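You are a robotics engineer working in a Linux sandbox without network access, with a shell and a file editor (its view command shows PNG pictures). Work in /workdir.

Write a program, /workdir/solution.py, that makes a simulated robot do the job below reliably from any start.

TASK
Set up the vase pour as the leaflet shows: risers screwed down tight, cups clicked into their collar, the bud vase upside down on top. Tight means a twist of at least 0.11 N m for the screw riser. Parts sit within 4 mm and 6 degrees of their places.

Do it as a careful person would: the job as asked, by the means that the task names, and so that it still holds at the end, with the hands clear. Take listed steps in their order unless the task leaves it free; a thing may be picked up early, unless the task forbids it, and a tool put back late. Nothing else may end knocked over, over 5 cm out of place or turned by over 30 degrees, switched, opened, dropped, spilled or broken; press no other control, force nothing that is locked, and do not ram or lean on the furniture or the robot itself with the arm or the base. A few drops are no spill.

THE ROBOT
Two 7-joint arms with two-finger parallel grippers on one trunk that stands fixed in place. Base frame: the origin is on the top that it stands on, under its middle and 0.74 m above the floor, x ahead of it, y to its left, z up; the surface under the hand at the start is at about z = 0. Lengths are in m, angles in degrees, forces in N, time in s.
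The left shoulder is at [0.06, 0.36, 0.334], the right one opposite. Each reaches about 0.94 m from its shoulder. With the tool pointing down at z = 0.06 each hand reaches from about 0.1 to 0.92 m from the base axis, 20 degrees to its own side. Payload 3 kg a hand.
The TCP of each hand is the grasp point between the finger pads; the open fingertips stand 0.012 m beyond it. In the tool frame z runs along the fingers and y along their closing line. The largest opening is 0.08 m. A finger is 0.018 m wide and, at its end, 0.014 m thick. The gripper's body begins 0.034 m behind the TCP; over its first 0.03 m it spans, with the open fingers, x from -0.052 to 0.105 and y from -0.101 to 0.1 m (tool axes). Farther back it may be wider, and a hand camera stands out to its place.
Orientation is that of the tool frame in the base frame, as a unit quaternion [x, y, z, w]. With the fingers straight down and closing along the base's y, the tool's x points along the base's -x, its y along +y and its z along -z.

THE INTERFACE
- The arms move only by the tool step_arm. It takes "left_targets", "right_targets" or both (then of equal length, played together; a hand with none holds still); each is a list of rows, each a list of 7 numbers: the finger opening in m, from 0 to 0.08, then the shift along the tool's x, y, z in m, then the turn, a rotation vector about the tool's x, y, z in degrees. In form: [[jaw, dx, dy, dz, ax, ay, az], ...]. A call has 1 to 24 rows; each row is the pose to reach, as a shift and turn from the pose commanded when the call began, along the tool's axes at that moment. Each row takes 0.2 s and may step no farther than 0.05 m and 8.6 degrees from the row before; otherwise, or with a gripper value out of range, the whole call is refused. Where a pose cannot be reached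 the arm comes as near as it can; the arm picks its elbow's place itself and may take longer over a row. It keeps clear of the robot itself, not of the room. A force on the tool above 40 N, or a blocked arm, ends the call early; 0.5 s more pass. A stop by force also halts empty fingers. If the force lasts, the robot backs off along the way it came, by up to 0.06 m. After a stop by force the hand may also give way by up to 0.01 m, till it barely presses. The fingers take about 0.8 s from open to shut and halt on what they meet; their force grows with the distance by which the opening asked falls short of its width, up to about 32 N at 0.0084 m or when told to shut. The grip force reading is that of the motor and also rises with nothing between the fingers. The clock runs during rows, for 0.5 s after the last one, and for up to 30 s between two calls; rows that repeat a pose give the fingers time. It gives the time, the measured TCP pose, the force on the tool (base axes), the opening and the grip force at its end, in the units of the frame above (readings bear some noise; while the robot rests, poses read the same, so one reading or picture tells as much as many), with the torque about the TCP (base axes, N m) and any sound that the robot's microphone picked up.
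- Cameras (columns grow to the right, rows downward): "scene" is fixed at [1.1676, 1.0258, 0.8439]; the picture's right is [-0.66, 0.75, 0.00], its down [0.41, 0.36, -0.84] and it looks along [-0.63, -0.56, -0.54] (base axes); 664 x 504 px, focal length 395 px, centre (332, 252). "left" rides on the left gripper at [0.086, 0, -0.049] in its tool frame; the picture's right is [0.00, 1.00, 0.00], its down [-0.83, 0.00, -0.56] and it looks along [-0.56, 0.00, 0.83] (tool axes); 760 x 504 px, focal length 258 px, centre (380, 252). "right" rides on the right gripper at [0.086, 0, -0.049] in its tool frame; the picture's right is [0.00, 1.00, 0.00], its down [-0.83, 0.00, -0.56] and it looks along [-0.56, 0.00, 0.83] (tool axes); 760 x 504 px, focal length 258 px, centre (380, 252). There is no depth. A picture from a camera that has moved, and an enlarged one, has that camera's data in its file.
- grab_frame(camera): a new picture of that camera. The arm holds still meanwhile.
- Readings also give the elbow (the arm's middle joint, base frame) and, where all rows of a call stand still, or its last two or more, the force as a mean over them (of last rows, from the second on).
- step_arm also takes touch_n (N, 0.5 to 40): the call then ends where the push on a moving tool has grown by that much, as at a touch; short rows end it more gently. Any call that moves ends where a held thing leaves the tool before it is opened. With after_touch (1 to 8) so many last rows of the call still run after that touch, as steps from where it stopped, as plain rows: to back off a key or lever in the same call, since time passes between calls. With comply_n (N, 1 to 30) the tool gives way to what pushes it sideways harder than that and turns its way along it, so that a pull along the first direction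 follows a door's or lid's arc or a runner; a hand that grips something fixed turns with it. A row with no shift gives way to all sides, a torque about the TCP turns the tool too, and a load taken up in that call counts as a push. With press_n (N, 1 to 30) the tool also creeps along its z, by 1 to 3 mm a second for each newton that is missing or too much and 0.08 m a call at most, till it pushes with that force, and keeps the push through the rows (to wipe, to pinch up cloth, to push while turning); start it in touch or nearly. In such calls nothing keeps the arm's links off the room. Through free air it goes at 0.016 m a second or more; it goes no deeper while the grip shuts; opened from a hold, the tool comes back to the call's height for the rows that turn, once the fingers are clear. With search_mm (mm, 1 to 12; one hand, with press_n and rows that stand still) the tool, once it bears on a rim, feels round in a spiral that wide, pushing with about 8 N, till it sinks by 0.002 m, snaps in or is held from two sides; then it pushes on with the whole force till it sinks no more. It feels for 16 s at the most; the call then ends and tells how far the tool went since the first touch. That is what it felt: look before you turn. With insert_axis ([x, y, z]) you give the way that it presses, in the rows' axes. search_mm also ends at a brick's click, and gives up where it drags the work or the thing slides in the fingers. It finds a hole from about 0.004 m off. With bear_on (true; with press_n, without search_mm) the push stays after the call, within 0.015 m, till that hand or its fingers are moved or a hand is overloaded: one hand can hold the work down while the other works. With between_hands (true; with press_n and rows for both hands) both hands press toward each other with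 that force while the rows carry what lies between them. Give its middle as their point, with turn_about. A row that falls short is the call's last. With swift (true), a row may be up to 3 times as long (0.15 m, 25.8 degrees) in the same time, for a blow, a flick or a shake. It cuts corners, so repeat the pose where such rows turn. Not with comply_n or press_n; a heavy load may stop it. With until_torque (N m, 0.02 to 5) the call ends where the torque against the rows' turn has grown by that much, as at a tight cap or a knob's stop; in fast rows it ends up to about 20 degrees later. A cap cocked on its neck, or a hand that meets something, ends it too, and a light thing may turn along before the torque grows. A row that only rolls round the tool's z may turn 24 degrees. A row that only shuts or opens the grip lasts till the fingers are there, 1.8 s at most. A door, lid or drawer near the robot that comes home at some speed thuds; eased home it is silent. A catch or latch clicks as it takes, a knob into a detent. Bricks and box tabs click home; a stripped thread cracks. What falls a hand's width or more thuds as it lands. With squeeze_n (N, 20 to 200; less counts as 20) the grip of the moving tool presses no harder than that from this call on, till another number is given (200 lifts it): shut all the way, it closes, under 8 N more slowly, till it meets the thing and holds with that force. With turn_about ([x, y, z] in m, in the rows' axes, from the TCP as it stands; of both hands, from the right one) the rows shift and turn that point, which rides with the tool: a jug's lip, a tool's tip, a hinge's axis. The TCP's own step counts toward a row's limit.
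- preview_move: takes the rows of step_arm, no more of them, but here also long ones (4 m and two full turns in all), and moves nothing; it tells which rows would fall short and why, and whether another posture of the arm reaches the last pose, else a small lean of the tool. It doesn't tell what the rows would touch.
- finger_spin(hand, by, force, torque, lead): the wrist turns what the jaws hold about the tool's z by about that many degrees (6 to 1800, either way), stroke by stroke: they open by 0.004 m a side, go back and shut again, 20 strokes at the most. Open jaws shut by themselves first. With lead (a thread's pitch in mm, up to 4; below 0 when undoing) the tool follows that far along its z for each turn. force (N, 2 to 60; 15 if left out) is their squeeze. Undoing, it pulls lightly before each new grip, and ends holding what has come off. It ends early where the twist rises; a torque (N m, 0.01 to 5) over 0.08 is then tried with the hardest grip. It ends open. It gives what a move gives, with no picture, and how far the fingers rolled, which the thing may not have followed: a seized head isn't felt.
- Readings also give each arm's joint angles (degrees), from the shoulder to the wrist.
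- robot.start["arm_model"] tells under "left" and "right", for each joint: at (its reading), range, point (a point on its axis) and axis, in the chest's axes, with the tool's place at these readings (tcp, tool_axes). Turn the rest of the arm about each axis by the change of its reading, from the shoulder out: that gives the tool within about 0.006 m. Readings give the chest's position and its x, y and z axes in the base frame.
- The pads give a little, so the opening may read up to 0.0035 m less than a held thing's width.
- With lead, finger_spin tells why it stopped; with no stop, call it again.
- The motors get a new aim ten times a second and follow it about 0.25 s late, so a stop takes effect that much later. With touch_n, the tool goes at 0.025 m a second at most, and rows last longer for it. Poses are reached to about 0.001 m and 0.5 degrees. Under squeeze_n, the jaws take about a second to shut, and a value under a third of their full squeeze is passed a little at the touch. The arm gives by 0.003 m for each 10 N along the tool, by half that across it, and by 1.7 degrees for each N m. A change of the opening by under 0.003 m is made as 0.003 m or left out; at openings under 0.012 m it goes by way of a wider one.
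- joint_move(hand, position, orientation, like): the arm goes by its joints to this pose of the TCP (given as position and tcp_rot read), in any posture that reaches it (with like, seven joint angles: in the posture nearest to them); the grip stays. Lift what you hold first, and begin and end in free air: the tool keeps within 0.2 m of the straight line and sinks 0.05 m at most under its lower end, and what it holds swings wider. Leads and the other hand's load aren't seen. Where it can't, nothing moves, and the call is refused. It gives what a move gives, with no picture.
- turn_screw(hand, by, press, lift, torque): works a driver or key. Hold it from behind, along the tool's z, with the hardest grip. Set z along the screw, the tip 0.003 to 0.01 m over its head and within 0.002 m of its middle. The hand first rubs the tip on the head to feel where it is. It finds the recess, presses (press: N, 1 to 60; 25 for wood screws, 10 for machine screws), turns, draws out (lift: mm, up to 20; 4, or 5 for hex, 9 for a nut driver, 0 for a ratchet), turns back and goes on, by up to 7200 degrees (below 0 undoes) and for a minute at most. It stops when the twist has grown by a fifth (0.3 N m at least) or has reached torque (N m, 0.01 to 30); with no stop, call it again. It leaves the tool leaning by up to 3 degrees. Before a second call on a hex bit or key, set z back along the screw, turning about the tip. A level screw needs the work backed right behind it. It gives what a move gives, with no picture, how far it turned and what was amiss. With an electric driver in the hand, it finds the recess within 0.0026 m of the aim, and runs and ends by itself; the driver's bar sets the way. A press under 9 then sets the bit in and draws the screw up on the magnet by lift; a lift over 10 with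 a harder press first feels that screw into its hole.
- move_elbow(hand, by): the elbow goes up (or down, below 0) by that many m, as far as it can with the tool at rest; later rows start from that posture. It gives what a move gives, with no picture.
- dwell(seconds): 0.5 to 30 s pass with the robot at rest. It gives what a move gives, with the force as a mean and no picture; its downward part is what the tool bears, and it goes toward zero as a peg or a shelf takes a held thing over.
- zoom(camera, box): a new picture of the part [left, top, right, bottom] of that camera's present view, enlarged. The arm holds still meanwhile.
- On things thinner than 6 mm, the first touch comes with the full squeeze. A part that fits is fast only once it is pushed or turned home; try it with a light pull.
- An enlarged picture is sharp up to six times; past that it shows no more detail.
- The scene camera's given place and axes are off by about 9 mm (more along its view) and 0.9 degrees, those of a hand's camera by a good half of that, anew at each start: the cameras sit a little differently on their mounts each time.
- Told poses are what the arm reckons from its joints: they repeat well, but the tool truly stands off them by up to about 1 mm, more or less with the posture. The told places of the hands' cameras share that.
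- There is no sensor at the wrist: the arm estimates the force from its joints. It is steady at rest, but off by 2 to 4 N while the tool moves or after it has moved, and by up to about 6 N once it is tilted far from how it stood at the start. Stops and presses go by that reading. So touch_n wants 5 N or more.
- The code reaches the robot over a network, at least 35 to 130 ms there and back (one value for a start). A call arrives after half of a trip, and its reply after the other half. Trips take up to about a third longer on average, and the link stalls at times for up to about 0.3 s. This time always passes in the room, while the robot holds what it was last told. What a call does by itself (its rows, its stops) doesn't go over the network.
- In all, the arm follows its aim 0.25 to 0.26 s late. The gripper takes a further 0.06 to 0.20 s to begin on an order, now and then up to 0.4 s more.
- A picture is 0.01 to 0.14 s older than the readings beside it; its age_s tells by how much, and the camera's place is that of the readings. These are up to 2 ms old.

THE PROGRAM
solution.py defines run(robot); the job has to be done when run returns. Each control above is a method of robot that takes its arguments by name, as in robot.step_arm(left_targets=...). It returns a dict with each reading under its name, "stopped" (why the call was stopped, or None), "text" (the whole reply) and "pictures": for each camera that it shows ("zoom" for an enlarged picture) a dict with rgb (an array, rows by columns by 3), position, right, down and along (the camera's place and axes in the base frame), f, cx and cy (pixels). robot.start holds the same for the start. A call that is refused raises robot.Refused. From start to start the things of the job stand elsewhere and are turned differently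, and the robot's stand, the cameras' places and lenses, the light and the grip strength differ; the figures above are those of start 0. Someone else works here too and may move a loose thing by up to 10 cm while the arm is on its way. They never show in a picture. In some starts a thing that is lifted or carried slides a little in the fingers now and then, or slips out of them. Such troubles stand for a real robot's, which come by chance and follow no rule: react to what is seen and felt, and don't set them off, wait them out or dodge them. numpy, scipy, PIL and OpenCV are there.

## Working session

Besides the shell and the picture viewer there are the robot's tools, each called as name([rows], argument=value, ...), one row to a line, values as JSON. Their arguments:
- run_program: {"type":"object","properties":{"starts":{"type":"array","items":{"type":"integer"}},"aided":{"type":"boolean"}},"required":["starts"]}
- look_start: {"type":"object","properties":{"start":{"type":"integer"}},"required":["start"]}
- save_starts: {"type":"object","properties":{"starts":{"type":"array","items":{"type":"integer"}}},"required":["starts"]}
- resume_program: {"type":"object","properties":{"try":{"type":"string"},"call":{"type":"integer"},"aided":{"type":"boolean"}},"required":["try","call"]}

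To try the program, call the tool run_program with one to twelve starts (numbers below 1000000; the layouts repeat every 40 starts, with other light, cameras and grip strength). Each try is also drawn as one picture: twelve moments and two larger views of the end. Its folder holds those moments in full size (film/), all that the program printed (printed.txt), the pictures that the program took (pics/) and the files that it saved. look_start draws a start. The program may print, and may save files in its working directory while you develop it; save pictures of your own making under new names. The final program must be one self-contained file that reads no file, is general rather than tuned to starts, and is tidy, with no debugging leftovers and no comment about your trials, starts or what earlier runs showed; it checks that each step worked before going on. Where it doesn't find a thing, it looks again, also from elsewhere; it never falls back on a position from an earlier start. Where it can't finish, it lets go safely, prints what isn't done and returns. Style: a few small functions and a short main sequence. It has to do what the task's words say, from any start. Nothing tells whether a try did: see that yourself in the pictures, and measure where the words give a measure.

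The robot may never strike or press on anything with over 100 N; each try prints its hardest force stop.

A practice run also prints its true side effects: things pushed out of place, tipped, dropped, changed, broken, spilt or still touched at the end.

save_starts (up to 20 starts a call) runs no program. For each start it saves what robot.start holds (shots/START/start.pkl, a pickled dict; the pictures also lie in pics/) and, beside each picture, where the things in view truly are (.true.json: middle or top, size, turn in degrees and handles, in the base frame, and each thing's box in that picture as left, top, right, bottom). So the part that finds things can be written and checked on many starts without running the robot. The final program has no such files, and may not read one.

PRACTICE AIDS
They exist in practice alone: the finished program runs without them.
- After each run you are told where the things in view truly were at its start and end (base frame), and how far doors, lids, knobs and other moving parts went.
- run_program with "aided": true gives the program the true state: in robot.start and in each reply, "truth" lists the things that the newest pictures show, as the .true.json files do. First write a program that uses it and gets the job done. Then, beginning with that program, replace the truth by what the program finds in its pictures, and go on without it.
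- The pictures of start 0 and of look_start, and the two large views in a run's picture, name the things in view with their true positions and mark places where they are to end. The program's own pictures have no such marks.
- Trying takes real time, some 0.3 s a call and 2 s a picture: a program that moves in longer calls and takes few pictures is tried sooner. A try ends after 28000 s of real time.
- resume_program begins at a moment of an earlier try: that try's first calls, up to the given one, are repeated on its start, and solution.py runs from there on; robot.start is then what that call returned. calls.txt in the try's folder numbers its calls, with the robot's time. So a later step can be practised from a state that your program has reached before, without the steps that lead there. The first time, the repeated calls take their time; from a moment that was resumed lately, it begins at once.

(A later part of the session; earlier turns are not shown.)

```bash
cd /workdir && cat src/j_canvas.py src/k_job.py
```

```text
# ---------------------------------------------------------------- carrying the canvas between both hands

CORNER_JAW, CORNER_PLAY, CLAMP_FORCE = 0.04, 0.008, 10
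CANVAS_BALLS = beads(floor_grid((-0.092, 0.093), (-0.069, 0.07), 0, 0.023).reshape(-1, 3), 0.0085)


def corner_grips(corner):
    """Tool poses in the canvas's frame with the fingers astride a corner, each with its cost."""
    outward = unit(corner)
    edge = CANVAS.half * (corner - Z) - outward * CORNER_JAW / 2
    return [(pose(edge + Z * up, downward(bearing(outward), lean)) @ pose((-0.009, 0, -finger), turn(Z, spin)),
             (abs(lean - 15) / 20) ** 2 + 400 * up)
            for up, finger in ((0, 0.005), (0.005, 0.012)) for lean in (15, 5, 25, 35, -5) for spin in (0, 180)]


def eased(grip):
    """A corner grip with the fingers just off the canvas."""
    return shifted(grip, CORNER_PLAY * unit(grip[:3, 3] * (X + Y)))


def corner_plans(arm, canvas, corner, path):
    """Cost, grip, first posture and body of the ways in which an arm can hold a corner along a path."""
    balls, plans = hand_balls(CORNER_JAW), []
    for grip, cost in corner_grips(corner):
        ends = np.vstack([path[[0, -1]] @ T for T in (grip, eased(grip))])
        if (cost < 2 or not plans) and arm.scene.risk(carried(balls, ends), [canvas]).max() < np.inf:
            for posture in arm.chain.postures(canvas.T @ grip):
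                postures = arm.chain.follow(posture, path @ grip)
                if postures is not None and arm.is_clear(postures, balls, without=[canvas]):
                    body = arm_balls(arm.chain, postures[::3], PALM[::3])
                    plans.append((cost + arm.chain.strain(postures).max() + arm.scene.whims(1)[0], grip, posture, body))
    return plans


def plan_carry(arms, canvas, place):
    """The goal, the carrying height, and each arm's grip and posture that keep the arms farthest from trouble."""
    for height in (0.09, 0.115, 0.145):
        options = []
        for (goal, _), (a, b) in product(like_frames(CANVAS, place), product((-1, 1), repeat=2)):
            corner, path = a * X + b * Y, np.array([canvas.T, *arch(canvas.T, goal, height, 0.02, 5)])
            if (canvas.T[:3, :3] @ corner)[1] < 0 and arms[0].scene.gaps(carried(CANVAS_BALLS, path[3:-2]), [canvas]).min() > 0.008:
                for right, left in product(*(corner_plans(arm, canvas, side * corner, path) for arm, side in zip(arms, (1, -1)))):
                    gap = gap_between(right[3], left[3]).min()
                    if gap > 0.01:
                        options.append((right[0] + left[0] + 0.1 / gap, goal, height, (right[1:3], left[1:3])))
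        if options:
            return min(options, key=lambda option: option[0])[1:]
    raise Blocked("no room to carry the canvas", canvas.middle)


def draw_together(arms, by):
    """Moves each hand toward the other one; gives the force with which they then push on what is between them."""
    span, steps = unit((arms[1].T - arms[0].T)[:3, 3]), np.linspace(0, by, 2 + int(abs(by) / 0.002))[1:]
    move_together(arms, [[shifted(arm.T, side * step * span) for step in steps] for arm, side in zip(arms, (1, -1))])
    reply = arms[0].call("dwell", seconds=0.5)
    arms[1].read(reply)
    return np.subtract(reply["left_force"], reply["right_force"]) @ span / 2


def clamp(arms, canvas, holds):
    """Brings the fingers astride two opposite corners and presses the hands toward each other; gives the idle force."""
    for arm in arms:
        arm.park()
    for arm, (grip, posture) in zip(arms[::-1], holds[::-1]):
        arm.set_jaw(CORNER_JAW)
        arm.approach(canvas.T @ eased(grip), posture, BACK_OFF * Z)
    if any(vacated(canvas, arm.look()) for arm in arms):
        raise Trouble("the canvas has moved")
    for arm, (grip, _) in zip(arms, holds):
        arm.move(canvas.T @ eased(grip), touch_n=8)
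    idle = draw_together(arms, CORNER_PLAY - 0.003)
    if not any(draw_together(arms, by) > idle + CLAMP_FORCE for by in [0.003, 0.002] + [0.001] * 8):
        raise Trouble("the hands did not meet the canvas")
    return idle


def held_canvas(arms, grips):
    """The canvas's pose as the hands that clamp it give it."""
    frames = [arm.T @ inverse(grip) for arm, grip in zip(arms, grips)]
    have, want = (arms[1].T - arms[0].T)[:3, 3], frames[0][:3, :3] @ (grips[1] - grips[0])[:3, 3]
    return pose((frames[0] + frames[1])[:3, 3] / 2, turn(Z, bearing(have) - bearing(want)) @ frames[0][:3, :3])


def carry(arms, grips, goal, height=0.0, step=0.015, **options):
    """Takes the clamped canvas to goal by way of height; tells whether nothing stopped it."""
    now = held_canvas(arms, grips)
    poses = arch(now, goal, height, step, 4)
    return move_together(arms, [poses @ inverse(now) @ arm.T for arm in arms], **options)


def let_down(arms, grips, level):
    """Lowers the canvas till it bears, at most to level."""
    for _ in range(8):
        now = held_canvas(arms, grips)
        if carry(arms, grips, shifted(now, Z * (level - now[2, 3])), step=0.002, touch_n=5):
            return
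        if now[2, 3] - held_canvas(arms, grips)[2, 3] < 0.001:
            return


def lay_canvas(arms, canvas, place):
    """Carries the canvas to its place and lets it down there."""
    goal, height, holds = plan_carry(arms, canvas, place)
    grips, above = [grip for grip, _ in holds], shifted(goal, Z * 0.018)
    idle = clamp(arms, canvas, holds)
    try:
        if not (carry(arms, grips, above, height) and draw_together(arms, 0) > idle + 3 and carry(arms, grips, above)):
            raise Trouble("the canvas did not get to its place")
    finally:
        let_down(arms, grips, goal[2, 3] - 0.005)
        canvas.T = held_canvas(arms, grips)
        draw_together(arms, -CORNER_PLAY - 0.005)
        for arm in arms:
            arm.retreat([BACK_OFF * Z, -BACK_OFF * arm.T[:3, 2]])


# ---------------------------------------------------------------- the steps of the leaflet

# What each part sits on, the height of its middle when it is set there, and how deep it then is in or over its seat.
SEATS = {RISER: (PAN, 0.0425, 0.008), CANVAS: (PAN, 0.056, 0), LEVEL: (CANVAS, 0.0785, 0), WIDE: (CANVAS, 0.1025, 0),
         COLLAR: (WIDE, 0.1435, 0.009), SLIM: (COLLAR, 0.202, 0.011), VASE: (COLLAR, 0.214, 0.0965)}
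LEVEL_OFFSET, RISER_BODY, TIGHT_TOP = -0.08, 0.036, 0.0485
THREAD_PITCH, TIGHT = 1.25, 0.25
MOST_TURNS, MOST_SETBACKS = 45, 9


def place_of(scene, kind):
    """Where the next part of a kind belongs."""
    pan, (base, height, _) = scene.pan, SEATS[kind]
    if base is PAN:
        spot = apply(pan.T, STUDS[scene.count(RISER)]) if kind is RISER else pan.middle
    elif base is CANVAS:
        spot = (pan.middle + scene.part(CANVAS).middle) / 2 + pan.T[:3, 0] * LEVEL_OFFSET * (kind is LEVEL)
    else:
        spot = scene.part(base).middle
    return pose(spot * (X + Y) + Z * height, pan.T[:3, :3] @ turn(Z, 90 * (kind is LEVEL)))


def in_place(scene, thing, gap, degrees, rise=0.005):
    place = place_of(scene, thing.kind)
    twist = 0 if thing.kind.round else abs(wrap(angle(thing.T[:3, 0], place[:3, 0]), 180))
    return (flat_gap(thing.middle, place[:3, 3]) < gap and abs(thing.middle[2] - place[2, 3]) < rise
            and max(angle(thing.axis, Z), twist) < degrees)


def choose(scene, kind):
    """The loose part of a kind that is nearest to done or else has most room; if none shows, its place is looked at."""
    def merit(thing):
        others = [other for other in [*scene.loose, *scene.fixed] if other is not thing]
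        room = min(other.distance(thing.skin).min() for other in others)
        return in_place(scene, thing, 0.006, 15, 0.015) + (scene.pan.distance(thing.middle) < 0.03) / 2 + room + scene.whims(1)[0] / 10

    if not any(thing.kind is kind for thing in scene.loose):
        scene.loose.append(Thing(kind, place_of(scene, kind)))
    return max((thing for thing in scene.loose if thing.kind is kind), key=merit)


def keep_free(scene, room, thing):
    """No other loose thing may reach into the room."""
    for other in scene.loose:
        if other is not thing and min(room.distance(other.skin).min(), other.distance(room.skin).min()) < 0.003:
            raise Blocked(f"the {other.kind.name} is in the way", other.middle)


def seat(arm, tool, depth):
    """Lowers the held part to its place, feeling round for the seat if it bears on a rim, and lets go there."""
    name, slack, above = arm.held.kind.name, min(0.6 * depth, 0.008) or 0.01, arm.T
    short = touch_down(arm, tool)
    if depth and short > slack:
        arm.call("step_arm", **arm.rows([arm.T] * 3), press_n=8, search_mm=4, insert_axis=(-arm.T[2, :3]).tolist())
        short = touch_down(arm, shifted(arm.T, Z * (tool - arm.T)[2, 3]))
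    if not -0.006 < short < slack:
        arm.slide(raised(arm.T, above[2, 3]), step=0.01)
        raise Trouble(f"the {name} did not find its seat")
    return let_go(arm)


def bring(arms, scene, kind):
    """Takes a part to its place, turning it over on the way if need be; gives the arm and the part."""
    thing, (base, _, depth) = choose(scene, kind), SEATS[kind]
    for _ in range(4):
        arm = arm_for(arms, thing.middle)
        measure(arm, scene.pan if base is CANVAS else scene.part(base))
        if in_place(scene, locate(arm, thing), 0.004 if depth else 0.015, 8, 0.015 if kind is RISER else 0.005):
            return arm, thing
        place = place_of(scene, kind)
        keep_free(scene, Thing(kind, place), thing)
        try:
            pick(arm, thing, like_frames(kind, place), depth)
        except Blocked:
            if thing.axis[2] > 0.9:
                raise
            thing = turn_over(arm, thing)
        else:
            return arm, seat(arm, hover(arm, like_frames(kind, place), depth, scene.part(base)), depth)
    raise Trouble(f"the {kind.name} does not stay upright")


def feel_top(arm, thing, top):
    """Sets the fingertips on the face of a thing that is top above its foot; gives that face's height."""
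    tool = come_over(arm, thing, top + FINGERTIP, 0.023)
    arm.move(shifted(tool, Z * 0.012))
    if not arm.sink(shifted(tool, -Z * 0.008)):
        raise Trouble(f"the fingertips did not meet the {thing.kind.name}")
    return arm.T[2, 3] - FINGERTIP


def screw_down(arm, riser):
    """Turns a riser that sits on its stud till the twist rises, and feels that it is down on the nut."""
    keep_free(arm.scene, post(riser.middle * (X + Y) + Z * 0.068, 0.125, 0.2), riser)
    arm.move(come_over(arm, riser, END_GRIP[RISER] + 0.003, 0.052), touch_n=8)
    tight = any("twist" in (arm.call("finger_spin", hand=arm.side, by=1200, torque=TIGHT, lead=THREAD_PITCH)["stopped"] or "")
                for _ in range(4))
    arm.jaw = arm.width
    back_off(arm)
    riser.T = pose(riser.middle * (X + Y) + Z * (TIGHT_TOP - RISER_BODY + RISER.height / 2))
    top = feel_top(arm, riser, RISER_BODY)
    back_off(arm)
    if not tight or abs(top - TIGHT_TOP) > 0.0025:
        raise Trouble("the riser is not tight on its nut")


def press_home(arm, thing):
    """Pushes on the top of a part that sits in its seat, harder and harder, till it snaps in."""
    seated = SEATS[thing.kind][1] + thing.kind.height / 2
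    top, snapped = feel_top(arm, thing, thing.kind.height), False
    rest = arm.T
    for _ in range(8 if top < seated + 0.004 else 0):
        reply = arm.call("step_arm", **arm.rows([shifted(arm.T, -Z * 0.003)] * 3))
        snapped = "snap" in reply["text"]
        if snapped or reply["stopped"]:
            break
    arm.slide(shifted(arm.T, Z * 0.03), step=0.005)
    arm.move(shifted(rest, Z * BACK_OFF))
    if not snapped and top > seated:
        raise Trouble(f"the {thing.kind.name} did not click")


def centre(arm, thing, target):
    """Shifts a standing part, with all that is clicked to it, till it is seen over target; tells whether it is."""
    for attempt in range(3):
        measure(arm, thing)
        twist = 0 if thing.kind.round else wrap(bearing(target[:3, 0]) - bearing(thing.T[:3, 0]), 180)
        if flat_gap(thing.middle, target[:3, 3]) < 0.0022 + 0.0005 * attempt and abs(twist) < 3:
            return thing.axis[2] > 0.99
        jaw = opening(thing.kind, np.eye(4))
        tool = come_over(arm, thing, END_GRIP[thing.kind] + 0.003, jaw)
        goal = pose(target[:3, 3] * (X + Y) + Z * tool[2, 3], turn(Z, twist) @ tool[:3, :3])
        arm.move(tool, touch_n=8)
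        close_on(arm, Thing(thing.kind, inverse(tool) @ thing.T))
        for stop in (arm.T, goal):
            arm.move(shifted(stop, Z * 0.003), step=0.003)
        touch_down(arm, goal)
        arm.set_jaw(jaw)
        for part in [thing, arm.scene.part(WIDE)] if thing.kind is COLLAR else [thing]:
            part.T = goal @ inverse(tool) @ part.T
        back_off(arm)
    return False


def fit_riser(arms, scene, kind):
    arm, riser = bring(arms, scene, kind)
    screw_down(arm, riser)
    return riser


def fit_canvas(arms, scene, kind):
    canvas = choose(scene, kind)
    for _ in range(4):
        measure(arm_for(arms, scene.pan.middle), scene.pan)
        measure(arm_for(arms, canvas.middle), canvas)
        if in_place(scene, canvas, 0.0035, 2.5, 0.004):
            return canvas
        keep_free(scene, Thing(kind, place_of(scene, kind)), canvas)
        lay_canvas(arms, canvas, place_of(scene, kind))
    raise Trouble("the canvas does not lie flat on the risers")


def stand_on_canvas(arms, scene, kind):
    arm, thing = bring(arms, scene, kind)
    if not centre(arm, thing, place_of(scene, kind)):
        raise Trouble(f"the {kind.name} does not stand in its place")
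    return thing


def click_on(arms, scene, kind):
    arm, thing = bring(arms, scene, kind)
    press_home(arm, thing)
    thing.T = place_of(scene, kind)
    if kind is COLLAR and not centre(arm, thing, place_of(scene, WIDE)):
        raise Trouble("the collar does not sit over the middle of the canvas")
    return thing


def cap_with_vase(arms, scene, kind):
    arm, vase = bring(arms, scene, kind)
    measure(arm, vase)
    if not in_place(scene, vase, 0.005, 8):
        raise Trouble("the vase does not sit straight over the slim cup")
    return vase


STEPS = {RISER: fit_riser, CANVAS: fit_canvas, LEVEL: stand_on_canvas, WIDE: stand_on_canvas,
         COLLAR: click_on, SLIM: click_on, VASE: cap_with_vase}


def left_to_do(scene):
    return [kind for kind in STEPS for _ in range(PARTS[kind] - scene.count(kind))]


def free_hands(arms, scene):
    """Puts down what is held and draws the fingers back from whatever they are near."""
    for arm in arms:
        if arm.held:
            arm.retreat([LIFT * Z])
            put_down(arm, resting_frames(scene, arm.held, arm.T[:3, 3], (0, 90, -90, 180)))
        elif not arm.is_clear(arm.q[None], hand_balls(OPEN), 0.015):
            arm.set_jaw(max(arm.jaw, min(OPEN, arm.width + 0.015)))
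            back_off(arm)


def do_next(arms, scene, trouble):
    """Sorts out the last trouble, if any, and builds in the next part."""
    if isinstance(trouble, Blocked) and not any(arm.held for arm in arms):
        make_room(arms, scene, trouble.point)
    elif trouble or not scene.pan:
        free_hands(arms, scene)
        survey(arms, scene)
    kind = left_to_do(scene)[0]
    part = STEPS[kind](arms, scene, kind)
    scene.loose.remove(part)
    scene.built.append(part)


def run(robot):
    scene, trouble = Scene(), None
    arms = [Arm(robot, side, scene) for side in ("right", "left")]
    arms[0].other, arms[1].other = arms[::-1]
    for _ in range(MOST_TURNS):
        if left_to_do(scene) and scene.setbacks < MOST_SETBACKS:
            try:
                do_next(arms, scene, trouble)
                trouble, scene.setbacks = None, 0
            except Trouble as latest:
                trouble, scene.setbacks = latest, scene.setbacks + 1
                print("Setback:", trouble)
    with suppress(Trouble):
        free_hands(arms, scene)
        for arm in arms:
            arm.park()
    if left_to_do(scene):
        print("Not done:", ", ".join(kind.name for kind in left_to_do(scene)))
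```

```bash
cd /workdir && cat src/f_world.py src/g_arm.py
```

```text
# ---------------------------------------------------------------- room to move

def rod(a, b, radius):
    """A row of balls, each as x, y, z and radius."""
    return np.linspace([*a, radius], [*b, radius], 2 + int(np.linalg.norm(np.subtract(a, b)) / radius))


def beads(points, radius):
    return np.column_stack([points, np.full(len(points), radius)])


PALM = np.vstack([rod((x, -y, z), (x, y, z), radius) for x, y, z, radius in (
    (0, 0.078, -0.068, 0.036), (0.011, 0.092, -0.046, 0.014), (-0.011, 0.092, -0.046, 0.014),
    (-0.044, 0.01, -0.05, 0.013), (-0.04, 0.01, -0.072, 0.019), (0.08, 0.008, -0.071, 0.029),
    (0.045, 0.005, -0.09, 0.026), (0, 0, -0.135, 0.05), (0, 0, -0.175, 0.052), (0, 0, -0.235, 0.062))])
# The forearm from the wrist on: along its own axis, and along the wrist's axis, to which side it bulges.
FOREARM = np.array([[-back, aside] for back, bulge in ((0, 0.075), (0.06, 0.07), (0.12, 0.06), (0.18, 0.05), (0.24, 0.02))
                    for aside in (0, bulge)] + [[-0.3, 0]])
ARM_RADIUS = 0.085


def hand_balls(jaw, held=None):
    """Balls in the tool frame that cover the hand and what it holds."""
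    spots = np.array(list(product((-1, 0, 1), (-1, 1), (-1, 1))))
    fingers = np.vstack([middle + spots * half for middle, half in finger_boxes(jaw)])
    return np.vstack([PALM, beads(fingers, 0.001), beads(held.skin if held else np.zeros((0, 3)), 0)])


def carried(balls, poses):
    """Balls of a moving frame at each of its poses."""
    points = balls[:, :3] @ poses[:, :3, :3].transpose(0, 2, 1) + poses[:, None, :3, 3]
    return np.concatenate([points, np.broadcast_to(balls[:, 3:], (*points.shape[:2], 1))], 2)


def arm_balls(chain, postures, hand):
    """Balls that cover hand, wrist and forearm in each posture."""
    poses, joints, directions = chain.forward(postures)
    outward = np.sign(chain.axes[4] @ (chain.points[5] - chain.points[3]))
    centres = np.concatenate([joints[:, 5:6] + FOREARM * (outward, 1) @ directions[:, 4:6], joints[:, 3:4]], 1)
    return np.concatenate([carried(hand, poses), np.insert(centres, 3, ARM_RADIUS, 2)], 1)


def gap_between(a, b):
    """For two sets of balls, or two equally long series of them, how far they stay apart."""
    apart = np.linalg.norm(a[..., :, None, :3] - b[..., None, :, :3], axis=-1)
    return (apart - a[..., :, None, 3] - b[..., None, :, 3]).min((-1, -2))


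PAN_PIECES = [cuboid((0, 0, -0.007), (0.25, 0.2, 0.006)),
              *(cuboid((side * 0.126, 0, 0), (0.022, 0.218, 0.02)) for side in (-1, 1)),
              *(cuboid((0, side * 0.0985, 0), (0.273, 0.022, 0.02)) for side in (-1, 1)),
              *(post(stud - Z * 0.01, 0.006, STUD_TIP) for stud in STUDS)]


class Scene:
    """What is known of the desk: furniture that stays, the pan, the parts built on it and the loose ones."""

    def __init__(self):
        self.fixed, self.boards, self.built, self.loose = [], [], [], []
        self.pan, self.desk, self.cleared, self.setbacks = None, None, np.zeros(3), 0

    def part(self, kind):
        """The pan, or what was last built in of a kind, if anything."""
        return {thing.kind: thing for thing in [self.pan, *self.built]}.get(kind)

    def count(self, kind):
        return sum(thing.kind is kind for thing in self.built)

    def whims(self, count):
        """Chance costs that make the same plan less likely after each setback."""
        return np.random.uniform(0, 0.4 * min(self.setbacks, 3), count)

    def obstacles(self):
        pan = [Thing(piece.kind, self.pan.T @ piece.T) for piece in PAN_PIECES] if self.pan else []
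        return [*self.fixed, *self.boards, *pan, *self.built, *self.loose]

    def give(self, thing):
        """How far the hand may brush a thing aside; after several setbacks, light ones that lie about yield a little."""
        lies_about = thing.kind in (RISER, SLIM, COLLAR, LEVEL) and thing.middle[2] < 0.035 and thing in self.loose
        return lies_about * 0.003 * np.clip(self.setbacks - 2, 0, 3)

    def gaps(self, balls, without=()):
        """For each set of balls, how far it stays from the desk and from each obstacle (told up to 0.05 m)."""
        points, radii = balls[..., :3], balls[..., 3]
        gaps = [(points[..., 2] - radii).min(-1)]
        for thing in self.obstacles():
            if thing not in without:
                local = apply(inverse(thing.T), points)
                near = (np.abs(local) - thing.kind.half).max(-1) < radii + 0.05
                gap = np.full(radii.shape, 0.05)
                gap[near] = thing.kind.distance(local[near]) - radii[near] + self.give(thing)
                gaps.append(gap.min(-1))
        return np.minimum(np.stack(gaps, -1), 0.05)

    def risk(self, balls, without=()):
        """For each set of balls, a cost that grows as things come close and is infinite where they touch."""
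        gaps = self.gaps(balls, without)
        return np.where(gaps.min(-1) > 0, np.exp(-np.abs(gaps) / 0.005).sum(-1), np.inf)

    def drop(self, thing):
        """How far a thing is above the desk, a board, the pan's floor or the canvas; below 0 if sunk in."""
        skin, floor = thing.skin, 0
        for other in self.obstacles():
            if other.kind in (BOARD, CANVAS, PAN_PIECES[0].kind) and other.middle[2] < thing.middle[2] - 0.005:
                over = (np.abs(apply(inverse(other.T), skin)) < other.kind.half)[:, :2].all(1)
                floor = np.maximum(floor, over * (other.middle[2] + other.kind.half[2]))
        return (skin[:, 2] - floor).min()

    def doubt(self, thing):
        """A cost for a pose in which a thing floats or is sunk."""
        on_stud = self.pan and min(flat_gap(thing.middle, stud) for stud in apply(self.pan.T, STUDS)) < 0.006
        return 0.25 * (thing.axis[2] < 0.9) if on_stud else np.clip(40 * (abs(self.drop(thing)) - 0.003), 0, 0.25)

    def move_pan(self, T):
        for thing in self.built:
            thing.T = T @ inverse(self.pan.T) @ thing.T
        self.pan.T = T

    def free_spots(self, thing, radius, near, count=6):
        """Level places with room around them where a thing of that radius can be put down, the best first."""
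        spots = floor_grid((0.3, 0.76), (-0.52, 0.53), 0, 0.015).reshape(-1, 3)
        spots = spots[[cv2.pointPolygonTest(self.desk, tuple(spot[:2]), True) > 0.05 + radius for spot in spots]]
        for board in self.boards:
            inside = (np.abs(apply(inverse(board.T), spots)) - board.kind.half)[:, :2].max(1)
            spots[inside < 0, 2] = board.kind.height
            spots = spots[np.abs(inside) > radius + 0.005]
        others = [other for other in self.obstacles() if other is not thing and other not in self.boards]
        room = np.min([np.minimum(other.distance(spots + Z * 0.015) - 0.05 * (other.kind is CANVAS),
                                  other.distance(spots + Z * 0.25) - 0.09) for other in others], 0) - radius
        cramped = np.maximum(0.44 - np.hypot(spots[:, 0] - 0.06, np.abs(spots[:, 1]) - 0.36), 0)
        score = np.where(room > 0.012, np.minimum(room, 0.09), -1) - 0.15 * np.linalg.norm(spots - near, axis=1) - 0.6 * cramped
        best = []
        while len(best) < count and score.max() > -1:
            best.append(spots[score.argmax()])
            score[np.linalg.norm(spots - best[-1], axis=1) < 0.07] = -1
        return best


# ---------------------------------------------------------------- the arms

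DETOURS = [np.radians([turn_in, -lift, 0, bend, 0, wrist, 0]) for lift, bend, wrist, turn_in in sorted(
    product((0, 12, 25, 45), (0, 20, -20), (0, 35), (0, 15, -15)), key=np.linalg.norm)]
BACK_OFF, LIFT = 0.06, 0.03
LEVELS = (0, 0.075, 0.09, 0.11, 0.135, 0.16, 0.195, 0.23, 0.28, 0.33, 0.38)


class Arm:
    """One arm with its hand and camera; held is the thing in the fingers, posed in the tool frame, and grasp a view of it."""

    def __init__(self, robot, side, scene):
        self.robot, self.side, self.scene, self.chain = robot, side, scene, Chain(robot.start, side)
        self.mirror = np.array([1, 1 if side == "right" else -1, 1])
        self.fix, self.gain, self.jaw = np.eye(4), np.ones(3), OPEN
        self.held = self.grasp = self.other = None
        self.read(robot.start)

    def read(self, reply):
        side = self.side
        self.T = pose(reply[f"{side}_position"], Rotation.from_quat(reply[f"{side}_tcp_rot"]).as_matrix())
        self.q, self.width = np.radians(reply[f"{side}_joint angles"]), reply[f"{side}_width"]
        if self.held and self.width < 0.5 * self.held.kind.half[1]:
            name, self.held = self.held.kind.name, None
            raise Trouble(f"the {name} is no longer in the fingers")

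    def call(self, control, **arguments):
        try:
            reply = getattr(self.robot, control)(**arguments)
        except self.robot.Refused as refusal:
            raise Refusal(f"{control} was refused: {refusal}") from None
        self.read(reply)
        return reply

    def rows(self, poses):
        moves = [inverse(self.T) @ T for T in poses]
        rows = [[self.jaw, *T[:3, 3], *Rotation.from_matrix(T[:3, :3]).as_rotvec(degrees=True)] for T in moves]
        return {f"{self.side}_targets": np.array(rows).tolist()}

    def set_jaw(self, jaw, **options):
        if jaw != self.jaw or options:
            self.jaw = jaw
            self.call("step_arm", **self.rows([self.T] * 2), **options)

    def slide(self, goal, step=0.025, **options):
        """Moves the tool toward goal in a straight line, gently if it holds something; tells whether nothing stopped it."""
        poses = line(self.T, goal, min(step, 0.012), 5) if self.held else line(self.T, goal, step, 7)
        return not any(self.call("step_arm", **self.rows(poses[k:k + 24]), **options)["stopped"]
                       for k in range(0, len(poses), 24))

    def move(self, goal, **options):
        """A slide that has to arrive."""
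        if np.abs(goal - self.T).max() > 0.0005:
            if not self.slide(goal, **options) or np.linalg.norm((goal - self.T)[:3, 3]) > 0.005:
                raise Trouble(f"the {self.side} hand was held up")

    def sink(self, goal):
        """Feels its way toward goal till the tool is held up; tells whether that happened."""
        while True:
            before = self.T
            if self.slide(goal, step=0.002, touch_n=5):
                return False
            if np.linalg.norm((self.T - before)[:3, 3]) < 0.0015:
                return True

    def is_clear(self, postures, balls, margin=0.0, without=()):
        return self.scene.gaps(arm_balls(self.chain, postures, balls), without).min() > margin

    def keeps_off(self, postures, balls, margin):
        """Whether the arm keeps a gap of margin, less only near the ends, when it passes through postures."""
        balls = arm_balls(self.chain, postures, balls)
        other = arm_balls(self.other.chain, self.other.q[None], PALM[::3])
        gaps, tips = np.column_stack([self.scene.gaps(balls), gap_between(balls, other)]), balls[:, len(PALM), :3]
        need = [gaps[end] - 0.2 * np.abs(gaps[end]) - 0.0005 + 0.15 * np.linalg.norm(tips - tips[end], axis=1)[:, None]
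                for end in (0, -1)]
        return np.all(gaps >= np.minimum(np.minimum(*need), margin))

    def way(self, posture, T, shift):
        """The postures on a straight way from T, or None."""
        return self.chain.follow(posture, [T, *line(T, shifted(T, shift), 0.015, 7)])

    def can_leave(self, posture, T, exits, balls, margin=0.0, without=()):
        ways = (self.way(posture, T, shift) for shift in exits)
        return all(way is not None and self.is_clear(way, balls, margin, without) for way in ways)

    def posture(self, T, balls, exits=(Z * 0.01,), margin=0.0, without=()):
        """A posture that reaches T and can leave it by each of the shifts in exits, or None."""
        return next((q for q in self.chain.postures(T) if self.can_leave(q, T, exits, balls, margin, without)), None)

    def swing(self, posture):
        """Goes to a posture by the joints, in pieces that bow little, so as to keep to the way that was checked."""
        between, size = (self.q + posture) / 2, np.abs(posture - self.q)
        middle, end = self.chain.forward(np.array([between, posture]))[0]
        bow = (middle - (self.T + end) / 2)[:3, 3]
        if size[:6].max() < 1.2 and np.linalg.norm(bow) < 0.1 and middle[2, 3] > min(self.T[2, 3], end[2, 3]) - 0.025:
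            try:
                if self.call("joint_move", hand=self.side, position=end[:3, 3].tolist(), like=np.degrees(posture).tolist(),
                             orientation=Rotation.from_matrix(end[:3, :3]).as_quat().tolist())["stopped"]:
                    raise Trouble(f"the {self.side} arm was held up")
                return
            except Refusal:
                if size.max() < 0.2:
                    raise
        self.swing(between)
        self.swing(posture)

    def glide(self, goal, exits=()):
        """Goes to goal by the lowest straight way after which the exits stay open; tells whether there is one."""
        balls = hand_balls(self.width, self.held)
        for level in LEVELS:
            postures = self.chain.follow(self.q, [self.T, *arch(self.T, goal, level, 0.02, 6)])
            if postures is not None and self.chain.room(postures[-1]) > 10 and self.keeps_off(postures, balls, 0.016):
                if self.can_leave(postures[-1], goal, exits, balls[:0]):
                    for stop in (raised(self.T, level), raised(goal, level), goal):
                        self.move(stop)
                    return True
        return False

    def travel(self, goal, posture):
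        """Swings to goal, rising and sinking at the ends and bending its way as far as the things between ask for."""
        balls, ends = hand_balls(self.width, self.held), []
        for level in LEVELS[:1] + LEVELS[3::2]:
            rise, sink = (Z * max(level - T[2, 3], 0) for T in (self.T, goal))
            up, down = self.way(self.q, self.T, rise), self.way(posture, goal, sink)
            if up is not None and down is not None and self.keeps_off(up, balls, 0) and self.is_clear(down, balls):
                ends.append((rise, sink, up[-1], down[-1]))
        for detour, (rise, sink, first, last) in product(DETOURS, ends):
            stops = [first, (first + last) / 2 + detour, last] if detour.any() else [first, last]
            postures = np.vstack([np.linspace(a, b, 4 + int(np.abs(a - b).max() / 0.07)) for a, b in zip(stops, stops[1:])])
            room = self.chain.room(postures)
            if room.min() > min(7, room[0], room[-1]) - 1 and self.keeps_off(postures, balls, 0.03):
                self.move(shifted(self.T, rise))
                for stop in stops[1:]:
                    self.swing(stop)
                return self.move(goal) if sink.any() else None
        if not self.glide(goal):
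            raise Trouble(f"no free way for the {self.side} arm")

    def approach(self, T, posture, shift):
        """Goes to where a straight move back along shift ends at T; what is held is carried low and evenly."""
        if not (self.held and self.glide(shifted(T, shift), (-shift, -shift - BACK_OFF * T[:3, 2]))):
            self.travel(shifted(T, shift), self.way(posture, T, shift)[-1])

    def retreat(self, shifts):
        """Moves by the first of the shifts that leaves room, or else by the one that leaves the most."""
        balls, options = hand_balls(self.width, self.held), []
        for shift in shifts:
            way = self.way(self.q, self.T, shift)
            if way is not None:
                options.append((min(self.scene.gaps(arm_balls(self.chain, way[1:], balls)).min(), 0), shift))
        if options:
            self.move(shifted(self.T, max(options, key=lambda option: option[0])[1]), step=0.015)

    def park(self):
        """Makes room for the other arm."""
        if self.T[1, 3] * self.mirror[1] > -0.39 or self.T[2, 3] < 0.3:
            for x, y in product((0.42, 0.52), (-0.46, -0.4)):
                rest = pose(self.mirror * (x, y, 0.34), downward(0))
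                if (posture := self.posture(rest, PALM)) is not None:
                    return self.travel(rest, posture)

    def look(self):
        picture = self.robot.grab_frame(camera=self.side)["pictures"][self.side]
        return View.of(picture, self.width, self.fix, self.gain)

    def look_from(self, tools):
        """A view from each of the tool poses that can be reached."""
        self.set_jaw(OPEN)
        views = []
        for T in tools:
            posture = self.posture(T, hand_balls(OPEN), margin=0.03)
            if posture is not None:
                self.travel(T, posture)
                views.append(self.look())
        return views

    def inspect(self, thing):
        """Two close views of a thing, from either side."""
        heights = max(0.2, 1.8 * thing.kind.reach) + np.array([0, 0.06, 0.13])
        outward = bearing(thing.middle - self.chain.points[0]) + (0, 20, -20)[self.scene.setbacks % 3]
        for height, aside, yaw, back in product(heights, (0, 0.5, -0.5), outward + np.array([0, 40, -40]), (0.1, 0.5, -0.2)):
            eyes = [thing.middle + height * (Z + turn(Z, yaw) @ (-back, aside + side, 0)) for side in (-0.55, 0.55)]
            tools = [eye_pose(eye, yaw, 22 - 50 * back) for eye in eyes]
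            if all(self.posture(T, hand_balls(OPEN), margin=0.03) is not None for T in tools):
                return self.look_from(tools)
        raise Trouble(f"no place to see the {thing.kind.name} from")


def arm_for(arms, point):
    """The arm on the side of point, with the other one parked."""
    arm = arms[int(point[1] > 0.1)]
    arm.other.park()
    return arm


def move_together(arms, paths, **options):
    """Plays a path for each arm, of equal lengths; tells whether nothing stopped them."""
    for k in range(0, len(paths[0]), 24):
        rows = [arm.rows(path[k:k + 24]) for arm, path in zip(arms, paths)]
        reply = arms[0].call("step_arm", **rows[0], **rows[1], **options)
        arms[1].read(reply)
        if reply["stopped"]:
            return False
    return True
```

```bash
cd /workdir && cat src/h_survey.py src/c_shape.py src/x_dev.py build.py
```

```text
# ---------------------------------------------------------------- looking over the desk

# Eye, yaw and pitch of the right hand's views; the left hand takes their mirror images.
CROSSING_VIEWS = [((0.56, 0.01, 0.3), 200, 30), ((0.51, 0.09, 0.29), 110, 52), ((0.44, -0.17, 0.3), 60, 0),
                  ((0.52, 0, 0.3), -40, 30), ((0.48, -0.05, 0.36), 0, 25)]
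SURVEY_VIEWS = [((0.42, -0.2, 0.4), 0, 22), ((0.62, -0.14, 0.37), 20, 28), ((0.62, -0.44, 0.37), 0, 28),
                ((0.42, -0.44, 0.39), 0, 22)]
STANDPOINTS = [(0, 0, 0), (-0.06, 0.07, 0.05), (0.07, 0.03, -0.03)]
PARTS = {CANVAS: 1, WIDE: 1, VASE: 1, SLIM: 1, RISER: 4, COLLAR: 1, LEVEL: 1}
TEAL_STAIN = np.array([-0.063, 0.013, -0.004])


def tour(arms, side, stations, shift=(0, 0, 0)):
    arm = arms[side]
    arm.other.park()
    return arm.look_from([eye_pose(arm.mirror * np.add(eye, shift), arm.mirror[1] * yaw, pitch)
                          for eye, yaw, pitch in stations])


def first_look(arms, shift):
    """Calibrates both hand cameras; gives each one's survey views, and the crossing views of both."""
    sides, crossing = [], []
    for side, arm in enumerate(arms):
        close, wide = tour(arms, side, CROSSING_VIEWS, shift), tour(arms, side, SURVEY_VIEWS, shift)
        arm.fix, arm.gain = calibrate(close + wide)
        sides.append([replace(view, fix=arm.fix, gain=arm.gain) for view in wide])
        crossing += [replace(view, fix=arm.fix, gain=arm.gain) for view in close]
    return sides, crossing


def find_pan(views):
    """The pan, with its x axis pointing away from the teal stain, as in the leaflet."""
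    for pan in search(PAN, 1, views):
        stain = TEAL_STAIN + floor_grid((-0.012, 0.012), (-0.012, 0.012), 0, 0.002)
        return Thing(PAN, max((pan.T, pan.T @ pose(rot=turn(Z, 180))),
                              key=lambda T: occupied(views, "teal", apply(T, stain)).sum()))
    raise Trouble("the pan is not in sight")


def blobs(mask, grid, least):
    """The flat coordinates of the cells of each connected patch that has least cells or more."""
    count, labels = cv2.connectedComponents(cv2.morphologyEx(mask.astype(np.uint8), cv2.MORPH_OPEN, np.ones((2, 2))))
    return [np.float32(grid[labels == k, :2]) for k in range(1, count) if np.sum(labels == k) >= least]


def map_room(scene, views, crossing):
    """Notes the pan, the desk's outline, the boards and all that must not be touched."""
    pan = find_pan(views)
    known = search(CANVAS, 1, views, [pan], 0.036, ANY_MOTION)
    leaflet = search(LEAFLET, 1, views + crossing, [pan, *known], least=0.35)
    boards = search(BOARD, 2, views, least=0.2)
    grid = floor_grid((0.1, 0.95), (-0.85, 0.7), 0.002, 0.01)
    wood = blobs(occupied(views, "wood", grid) > 0.4, grid, 200)
    if not (known and leaflet and wood and len(boards) == 2):
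        raise Trouble("the canvas, the leaflet or a parts board is not in sight")
    desk = cv2.convexHull(np.vstack(wood))
    (_, wall), (front, left) = desk[:, 0].min(0), desk[:, 0].max(0)
    strange = np.min([thing.distance(grid + Z * 0.02) for thing in [pan, *known, *leaflet]], 0) > 0.045
    strange &= (grid[..., 0] < front - 0.02) & (grid[..., 1] > wall + 0.02) & (grid[..., 1] < left - 0.2)
    cloth = occupied(views, "grey", grid + Z * 0.02) - occupied(views, "blue", grid + Z * 0.02) > 0.6
    heaps = blobs(cloth & strange, grid, 60)
    scene.fixed = [*leaflet, cuboid((0.5, wall - 0.035, 0.5), (1.4, 0.1, 1)),
                   cuboid((0, 0, -0.02), (0.15, 0.1, 0.049), known[0].T),
                   *(post(np.array([0.05, y, 0]), 0.11, 0.14) for y in (-0.36, 0.36)),
                   *(cuboid((0, 0, 0.085), (*size, 0.17), pose((*middle, 0), turn(Z, yaw)))
                     for middle, size, yaw in map(cv2.minAreaRect, heaps))]
    scene.pan, scene.boards, scene.desk = pan, boards, desk


def find_parts(scene, sides):
    """Searches the desk, the pan and the canvas for the parts that are missing."""
    for kind, count in PARTS.items():
        near, far = sides[::-1] if kind in (CANVAS, WIDE, VASE) else sides
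        for views, ground in product((near, far), (0.036, 0.047, 0.012) if kind is CANVAS else (0.006, 0.064)):
            known = scene.built + scene.loose
            missing = count - sum(thing.kind is kind for thing in known)
            if missing > 0:
                found = search(kind, missing, views, known + scene.fixed * (kind is not CANVAS), ground, ANY_MOTION, doubt=scene.doubt)
                scene.loose += [thing for thing in found if cv2.pointPolygonTest(scene.desk, tuple(thing.middle[:2]), True) > -0.03]


def recognise(scene, sides):
    """The loose things that still show where they were noted; what has shifted on the canvas counts as loose again."""
    found = []
    for thing in scene.loose + scene.built[len(STUDS):]:
        seen, backing = refit(thing, sides[int(thing.middle[1] > 0.05)])
        if thing in scene.built:
            if backing > 0.2 and flat_gap(seen.middle, thing.middle) < 0.008:
                continue
            scene.built.remove(thing)
        if backing > 0.5:
            found.append(seen)
    return found


def survey(arms, scene):
    """Finds the pan and all loose parts, looking again from elsewhere while one is missing."""
    for shift in np.roll(STANDPOINTS, -(scene.setbacks // 2), 0):
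        try:
            if scene.pan:
                sides = [tour(arms, side, SURVEY_VIEWS, shift) for side in (0, 1)]
                follow_pan(scene, sides[0] + sides[1])
            else:
                sides, crossing = first_look(arms, shift)
                map_room(scene, sides[0] + sides[1], crossing)
        except Trouble as trouble:
            print("Looking again:", trouble)
            continue
        scene.loose = recognise(scene, sides)
        find_parts(scene, sides)
        if len(scene.built + scene.loose) == sum(PARTS.values()):
            return
    if not scene.pan:
        raise Trouble("the desk could not be made out")


def follow_pan(scene, views):
    """Notes where the pan is now; what is built on it has gone along."""
    pan, backing = best_fit(PAN, [scene.pan.T], views, outline(views, PAN.paint), FLAT_MOTION)
    if backing < 0.5:
        pan = find_pan(views)
        if pan.T[:3, 0] @ scene.pan.T[:3, 0] < 0:
            pan.T = pan.T @ pose(rot=turn(Z, 180))
    scene.move_pan(pan.T)


def look_closely(arm, thing):
    """Close views of a thing; the things around it must be where they were."""
    views = arm.inspect(thing)
    for other in arm.scene.loose + arm.scene.built[len(STUDS):]:
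        if np.linalg.norm(other.middle - thing.middle) < 0.2 and all(vacated(other, view) for view in views):
            raise Trouble(f"the {other.kind.name} has moved")
    return views


def measure(arm, thing, doubt=None):
    """Looks closely at a thing and notes its pose, and in the same views that of the canvas under it."""
    scene, views = arm.scene, look_closely(arm, thing)
    if thing is scene.pan:
        return follow_pan(scene, views)
    seen, backing = refit(thing, views, doubt)
    if backing < (0.25 if thing.kind is CANVAS else 0.4) or any(other.distance(seen.middle) < 0 for other in scene.built
                                                                  if other.kind is thing.kind and other is not thing):
        scene.loose = [other for other in scene.loose if other is not thing]
        raise Trouble(f"the {thing.kind.name} is not where it was")
    thing.T = seen.T @ FLIP if thing.kind is LEVEL and lacks_vial(seen, views) else seen.T
    canvas = scene.part(CANVAS)
    if canvas and canvas is not thing and flat_gap(thing.middle, canvas.middle) < 0.1:
        canvas.T = fit(canvas, outline(views, CANVAS.paint), FLAT_MOTION, (3, 2, 1.5, 1, 1)).T


def locate(arm, thing):
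    """Measures a thing that lies about, which may be either way round and must touch the ground."""
    measure(arm, thing, arm.scene.doubt)
    drop = arm.scene.drop(thing)
    thing.T = shifted(thing.T, -Z * drop * (abs(drop) < 0.004))
    return thing


# ---------------------------------------------------------------- shapes

CORNERS = np.array([[x, y, z] for x in (-1, 1) for y in (-1, 1) for z in (-1, 1)], float)


def lathed(*profile):
    """The sections of a round thing, from (height, radius) pairs in mm."""
    return np.array([[z, 0, 0, r, 0] for z, r in profile]) / 1000


def slab(length, width, height, radius=0, top=None, lean=0):
    """The sections of a boxy thing, in mm; top is its length and width up there, lean the top's shift along y."""
    return np.array([[z, x / 2 - radius, y / 2 - radius, radius, shift]
                     for z, (x, y), shift in ((0, (length, width), 0), (height, top or (length, width), lean))]) / 1000


class Kind:
    """A shape as a stack of tapering pieces along z, with its origin at half height."""

    def __init__(self, name, paint, sections):
        self.name, self.paint, self.height, self.round = name, paint, sections[-1, 0], not sections[0, 1]
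        sections = sections - [self.height / 2, 0, 0, 0, 0]
        self.pieces = [(low, high) for low, high in zip(sections, sections[1:]) if high[0] > low[0]]
        around = np.array([heading(a) for a in np.arange(11.25, 360, 22.5)])
        square = np.clip(around * 1.7, -1, 1)
        self.skin = np.vstack([square * [x, y, 0] + r * around + [0, shift, z] for low, high in self.pieces
                               for z, x, y, r, shift in np.linspace(low, high, 2 + int((high[0] - low[0]) / 0.02))])
        self.reach = np.linalg.norm(self.skin, axis=1).max()
        self.half = np.abs(sections[:, [1, 2, 0]]).max(0) + sections[:, 3].max() * (X + Y)

    def distance(self, p):
        """Signed distance of points, given in the thing's own frame, from its surface."""
        best = np.inf
        for low, high in self.pieces:
            share = np.clip((p[..., 2] - low[0]) / (high[0] - low[0]), 0, 1)
            x, y, r, shift = (low[k] + share * (high[k] - low[k]) if high[k] != low[k] else low[k] for k in (1, 2, 3, 4))
            side = corner_distance(np.abs(p[..., 0]) - x, np.abs(p[..., 1] - shift) - y) - r
            best = np.minimum(best, corner_distance(side, np.maximum(low[0] - p[..., 2], p[..., 2] - high[0])))
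        return best


def corner_distance(a, b):
    return np.sqrt(np.maximum(a, 0) ** 2 + np.maximum(b, 0) ** 2) + np.minimum(np.maximum(a, b), 0)


@dataclass(eq=False)
class Thing:
    kind: Kind
    T: np.ndarray

    @property
    def middle(self):
        return self.T[:3, 3]

    @property
    def axis(self):
        return self.T[:3, 2]

    @property
    def skin(self):
        return apply(self.T, self.kind.skin)

    def distance(self, points):
        return self.kind.distance(apply(inverse(self.T), points))


def cuboid(middle, size, frame=np.eye(4)):
    """A plain obstacle, given in m."""
    return Thing(Kind("obstacle", None, slab(*np.multiply(size, 1000))), frame @ pose(middle))


def post(foot, radius, height, frame=np.eye(4)):
    kind = Kind("obstacle", None, lathed((0, radius * 1000), (height * 1000, radius * 1000)))
    return Thing(kind, frame @ pose(foot + Z * height / 2))


# Each part is described the way up in which it is built in.
RISER = Kind("riser", "red", lathed((0, 17.9), (35, 17.9), (35, 5.8), (45, 4.5)))
SLIM = Kind("slim cup", "red", lathed((0, 15.7), (4, 14.7), (115, 18.4)))
WIDE = Kind("wide cup", "red", lathed((0, 35), (2, 35), (2, 33.2), (66, 21.8), (75, 21.6)))
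COLLAR = Kind("collar", "green", lathed((0, 27.5), (14, 27.5), (14, 20.3), (25, 20.3)))
VASE = Kind("vase", "blue", lathed((0, 28.8), (34, 24.2), (104, 25.2)))
LEVEL = Kind("level", "level", slab(97, 15.6, 27))
CANVAS = Kind("canvas", "grey", slab(202.5, 152, 17))
PAN = Kind("pan", "grey", slab(234, 179, 20, 17, top=(273, 218)))
BOARD = Kind("board", "board", slab(290, 220, 9))
LEAFLET = Kind("leaflet", "grey", slab(423, 193, 265, top=(423, 10), lean=-52))
STUDS = np.array([[x, y, 0] for x in (-0.0635, 0.0635) for y in (-0.038, 0.038)])
STUD_TIP, FINGERTIP = 0.028, 0.012


def finger_boxes(jaw):
    """Middles and half sizes of the boxes that hold the fingers, in the tool frame."""
    links = [(0.007, 0.003, 0.007, 0.009), (0.012, -0.012, 0.007, 0.007), (0.017, -0.022, 0.008, 0.006),
             (0.019, -0.034, 0.009, 0.008)]
    return [(np.array([0, side * (jaw / 2 + y), z]), np.array([0.0095, dy, dz]))
            for side in (-1, 1) for y, z, dy, dz in links]


# ---- development logging
import pickle, time, base64, traceback, builtins
LOGF = open('log.txt', 'w'); DEV = dict(truth=[], clock=0, n=0, views=[], arms=None, k=0)
def log(*a):
    builtins.print('%d|%.0f' % (DEV['n'], DEV['clock']), *a, file=LOGF, flush=True)
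def print(*a):
    log('PRINT', *a); builtins.print(*a)
TN = {'riser': 'screw riser', 'slim cup': 'slim cup', 'wide cup': 'wide cup', 'collar': 'cup collar', 'vase': 'bud vase', 'level': 'pocket level', 'canvas': 'white canvas', 'pan': 'drip pan'}
def mm(v): return '[' + ' '.join('%.1f' % (x * 1000) for x in v) + ']'
def truth_of(th):
    T = [t for t in DEV['truth'] if t['name'] == TN.get(th.kind.name)]
    return min(T, key=lambda t: np.linalg.norm(t['centre'] - th.middle)) if T else None
def versus(th):
    s = '%s %s tilt %.1f yaw %.1f' % (th.kind.name, mm(th.middle), angle(th.axis, Z), bearing(th.axis if th.kind.round else th.T[:3, 0]))
    if t := truth_of(th):
        s += ' | err %s tilt %s yaw %s' % (mm(th.middle - t['centre'] + (0.004 * Z if th.kind is PAN else 0)), t['tilt'], t['yaw'])
    return s
def wrapfn(owner, name, after):
    inner = owner[name] if isinstance(owner, dict) else getattr(owner, name)
    def outer(*a, **k):
        r = inner(*a, **k); after(r, *a, **k); return r
    owner.__setitem__(name, outer) if isinstance(owner, dict) else setattr(owner, name, outer)
class Spy:
    def __init__(s, robot): s.robot = robot; s.start = robot.start; s.Refused = robot.Refused
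    def __getattr__(s, name):
        def f(**k):
            try: r = getattr(s.robot, name)(**k)
            except s.Refused as e:
                log('  refused', name, e, k if name == 'joint_move' else ''); raise
            DEV['n'] += 1
            DEV['clock'] = r.get('clock', DEV['clock'])
            if r.get('truth') and name == 'grab_frame': DEV['truth'] = r['truth']
            if name != 'grab_frame':
                sides = [x for x in ('right', 'left') if x + '_targets' in k or k.get('hand') == x]
                extra = [l for l in r['text'].split('\n') if l and not l.startswith(('left_', 'right_', 'chest', 'clock', 'head', 'left joints', 'right joints'))]
                opt = {a: b for a, b in k.items() if a not in ('left_targets', 'right_targets', 'hand', 'position', 'orientation', 'like', 'insert_axis')}
                off = ''
                if name == 'joint_move':
                    d = np.abs(np.array(k['like']) - r[k['hand'] + '_joint angles']).max()
                    if d > 8: off = 'OFF POSTURE %s vs %s' % (np.round(k['like']), r[k['hand'] + '_joint angles'])
                if any('leant' in l or 'blocked' in l for l in extra): off += ' JOINTS %s %s' % (r['right_joint angles'], r['left_joint angles'])
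                extra = [l for l in extra if not l.startswith('stops so far')]
                log('  ', name if not off and not extra else name.replace('joint_', 'j'), opt or '', *('%s %s w%.1f F%s' % (x[0], mm(r[x + '_position']), r[x + '_width'] * 1000, r[x + '_force']) for x in sides), extra or '', off)
            return r
        return f
G = globals()
wrapfn(G, 'refit', lambda r, th, v, d=None: log('refit', versus(r[0]), 'sup %.2f' % r[1], 'moved', mm(r[0].middle - th.middle)))
wrapfn(G, 'plan_pick', lambda r, arm, th, *a: log('plan', arm.side, th.kind.name, 'tool tilt %.0f cam z %.2f pitch %.0f at %s' % (angle((r[1] @ r[0])[:3, 2], -Z), (r[1] @ r[0])[2, 0], angle(r[0][:3, 2], -Z), mm((r[1] @ r[0])[:3, 3]))))
def dump(tag, **k):
    pickle.dump(k, open('%s_%03d.pkl' % (tag, DEV['n']), 'wb'))
def raw(v): return dict(rgb=cv2.imencode('.png', v.rgb)[1], told=v.told, f=v.f, middle=v.middle, jaw=v.jaw, fix=v.fix, gain=v.gain)
def after_look(view, arm):
    if arm.held:
        DEV['arm'] = arm
        th = Thing(arm.held.kind, arm.T @ arm.held.T); t = truth_of(th)
        view.dev = dict(view=raw(view), tool=arm.T, held=arm.held.T, kind=th.kind.name, truth=t, n=DEV['n'])
wrapfn(Arm, 'look', after_look)
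_slide = slide_between
def slide_between(held, before, after):
    arm = DEV['arm']; dump('held', **after.dev, grasp=before.dev)
    S, d = _slide(held, before, after); new = Thing(held.kind, S @ held.T); s = ''
    if after.dev['truth'] and before.dev['truth']:
        a, b = (apply(inverse(v.dev['tool']), v.dev['truth']['centre']) for v in (before, after))
        s = 'TRUE slide %s off %s tilt %s' % (mm(b - a), mm(b - new.middle), after.dev['truth']['tilt'])
    log('hold', held.kind.name, 'd %.1f' % (d * 1000), mm(new.middle - held.middle), 'rot %.0f' % np.degrees(np.arcsin(S[0, 2])), s)
    return S, d
wrapfn(G, 'follow_pan', lambda r, sc, v: log('pan', versus(sc.pan)))
wrapfn(G, 'feel_top', lambda r, *a: log('top at %.1f' % (r * 1000)))
wrapfn(G, 'plan_carry', lambda r, arms, c, p: log('carry', r[1], 'turn %.0f' % wrap(bearing(r[0][:3, 0]) - bearing(c.T[:3, 0])), [(mm((c.T @ g)[:3, 3]), round(angle(g[:3, 2], -Z)), round(float(g[2, 0]), 2)) for g, _ in r[2]]))
wrapfn(G, 'lay_canvas', lambda r, arms, c, p: log('laid', versus(c), 'place', mm(p[:3, 3])))
wrapfn(G, 'touch_down', lambda r, *a, **k: log('lowered, above goal %.1f' % (r * 1000)))
def after_survey(r, arms, sc):
    log('survey', *('\n     ' + versus(t) for t in [sc.pan, *sc.loose])); save_state(arms, sc, 's')
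wrapfn(G, 'survey', after_survey)
def save_state(arms, scene, tag):
    def tt(t): return (t.kind.name, t.T, t.kind.half)
    st = dict(cam=[(a.fix, a.gain) for a in arms], pan=scene.pan.T, desk=scene.desk, **{k: [tt(t) for t in getattr(scene, k)] for k in ('fixed', 'boards', 'built', 'loose')})
    pickle.dump(st, open('state_%s_call%d.pkl' % (tag, DEV['n']), 'wb'))
def load_state(arms, scene, blob):
    st = pickle.loads(base64.b64decode(blob)); K = {k.name: k for k in (*PARTS, PAN, BOARD, LEAFLET)}
    for a, (f, g) in zip(arms, st['cam']): a.fix, a.gain = f, g; a.jaw = OPEN if a.width > 0.078 else a.width
    scene.pan, scene.desk = Thing(PAN, st['pan']), st['desk']
    for k in ('fixed', 'boards', 'built', 'loose'):
        setattr(scene, k, [Thing(K[n], T) if n in K else cuboid((0, 0, 0), 2 * h, T) for n, T, h in st[k]])
class Enough(Exception): pass
_do_next, _run = do_next, run
def do_next(arms, scene, trouble):
    if STATE and not scene.pan: load_state(arms, scene, STATE)
    if len(scene.built) >= LAST: raise Enough
    log('=== STEP', len(scene.built) + 1, left_to_do(scene)[0].name, 'cpu %.0f' % time.process_time())
    _do_next(arms, scene, trouble); save_state(arms, scene, len(scene.built))
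def run(robot):
    try: _run(Spy(robot))
    except Enough: pass
    except Exception:
        log(traceback.format_exc()); raise
    log('END cpu %.0f' % time.process_time())
# usage: build.py final | build.py [last [statefile]] [extra=..]
import sys,glob,base64,subprocess
src=''.join(open(f).read() for f in sorted(glob.glob('/workdir/src/[a-w]_*.py')))
a=[x for x in sys.argv[1:] if '=' not in x]; o=dict(x.split('=') for x in sys.argv[1:] if '=' in x)
if a[:1]!=['final']:
    last=int(a[0]) if a else 99
    state=base64.b64encode(open(a[1],'rb').read()).decode() if len(a)>1 else ''
    src+=open('/workdir/src/x_dev.py').read()+f"LAST, STATE = {last}, {state!r}\n"
    if 'extra' in o: src+=open(o['extra']).read()
open('/workdir/solution.py','w').write(src)
subprocess.run('cd /tmp; python3 /workdir/lint.py /workdir/solution.py',shell=True)
```

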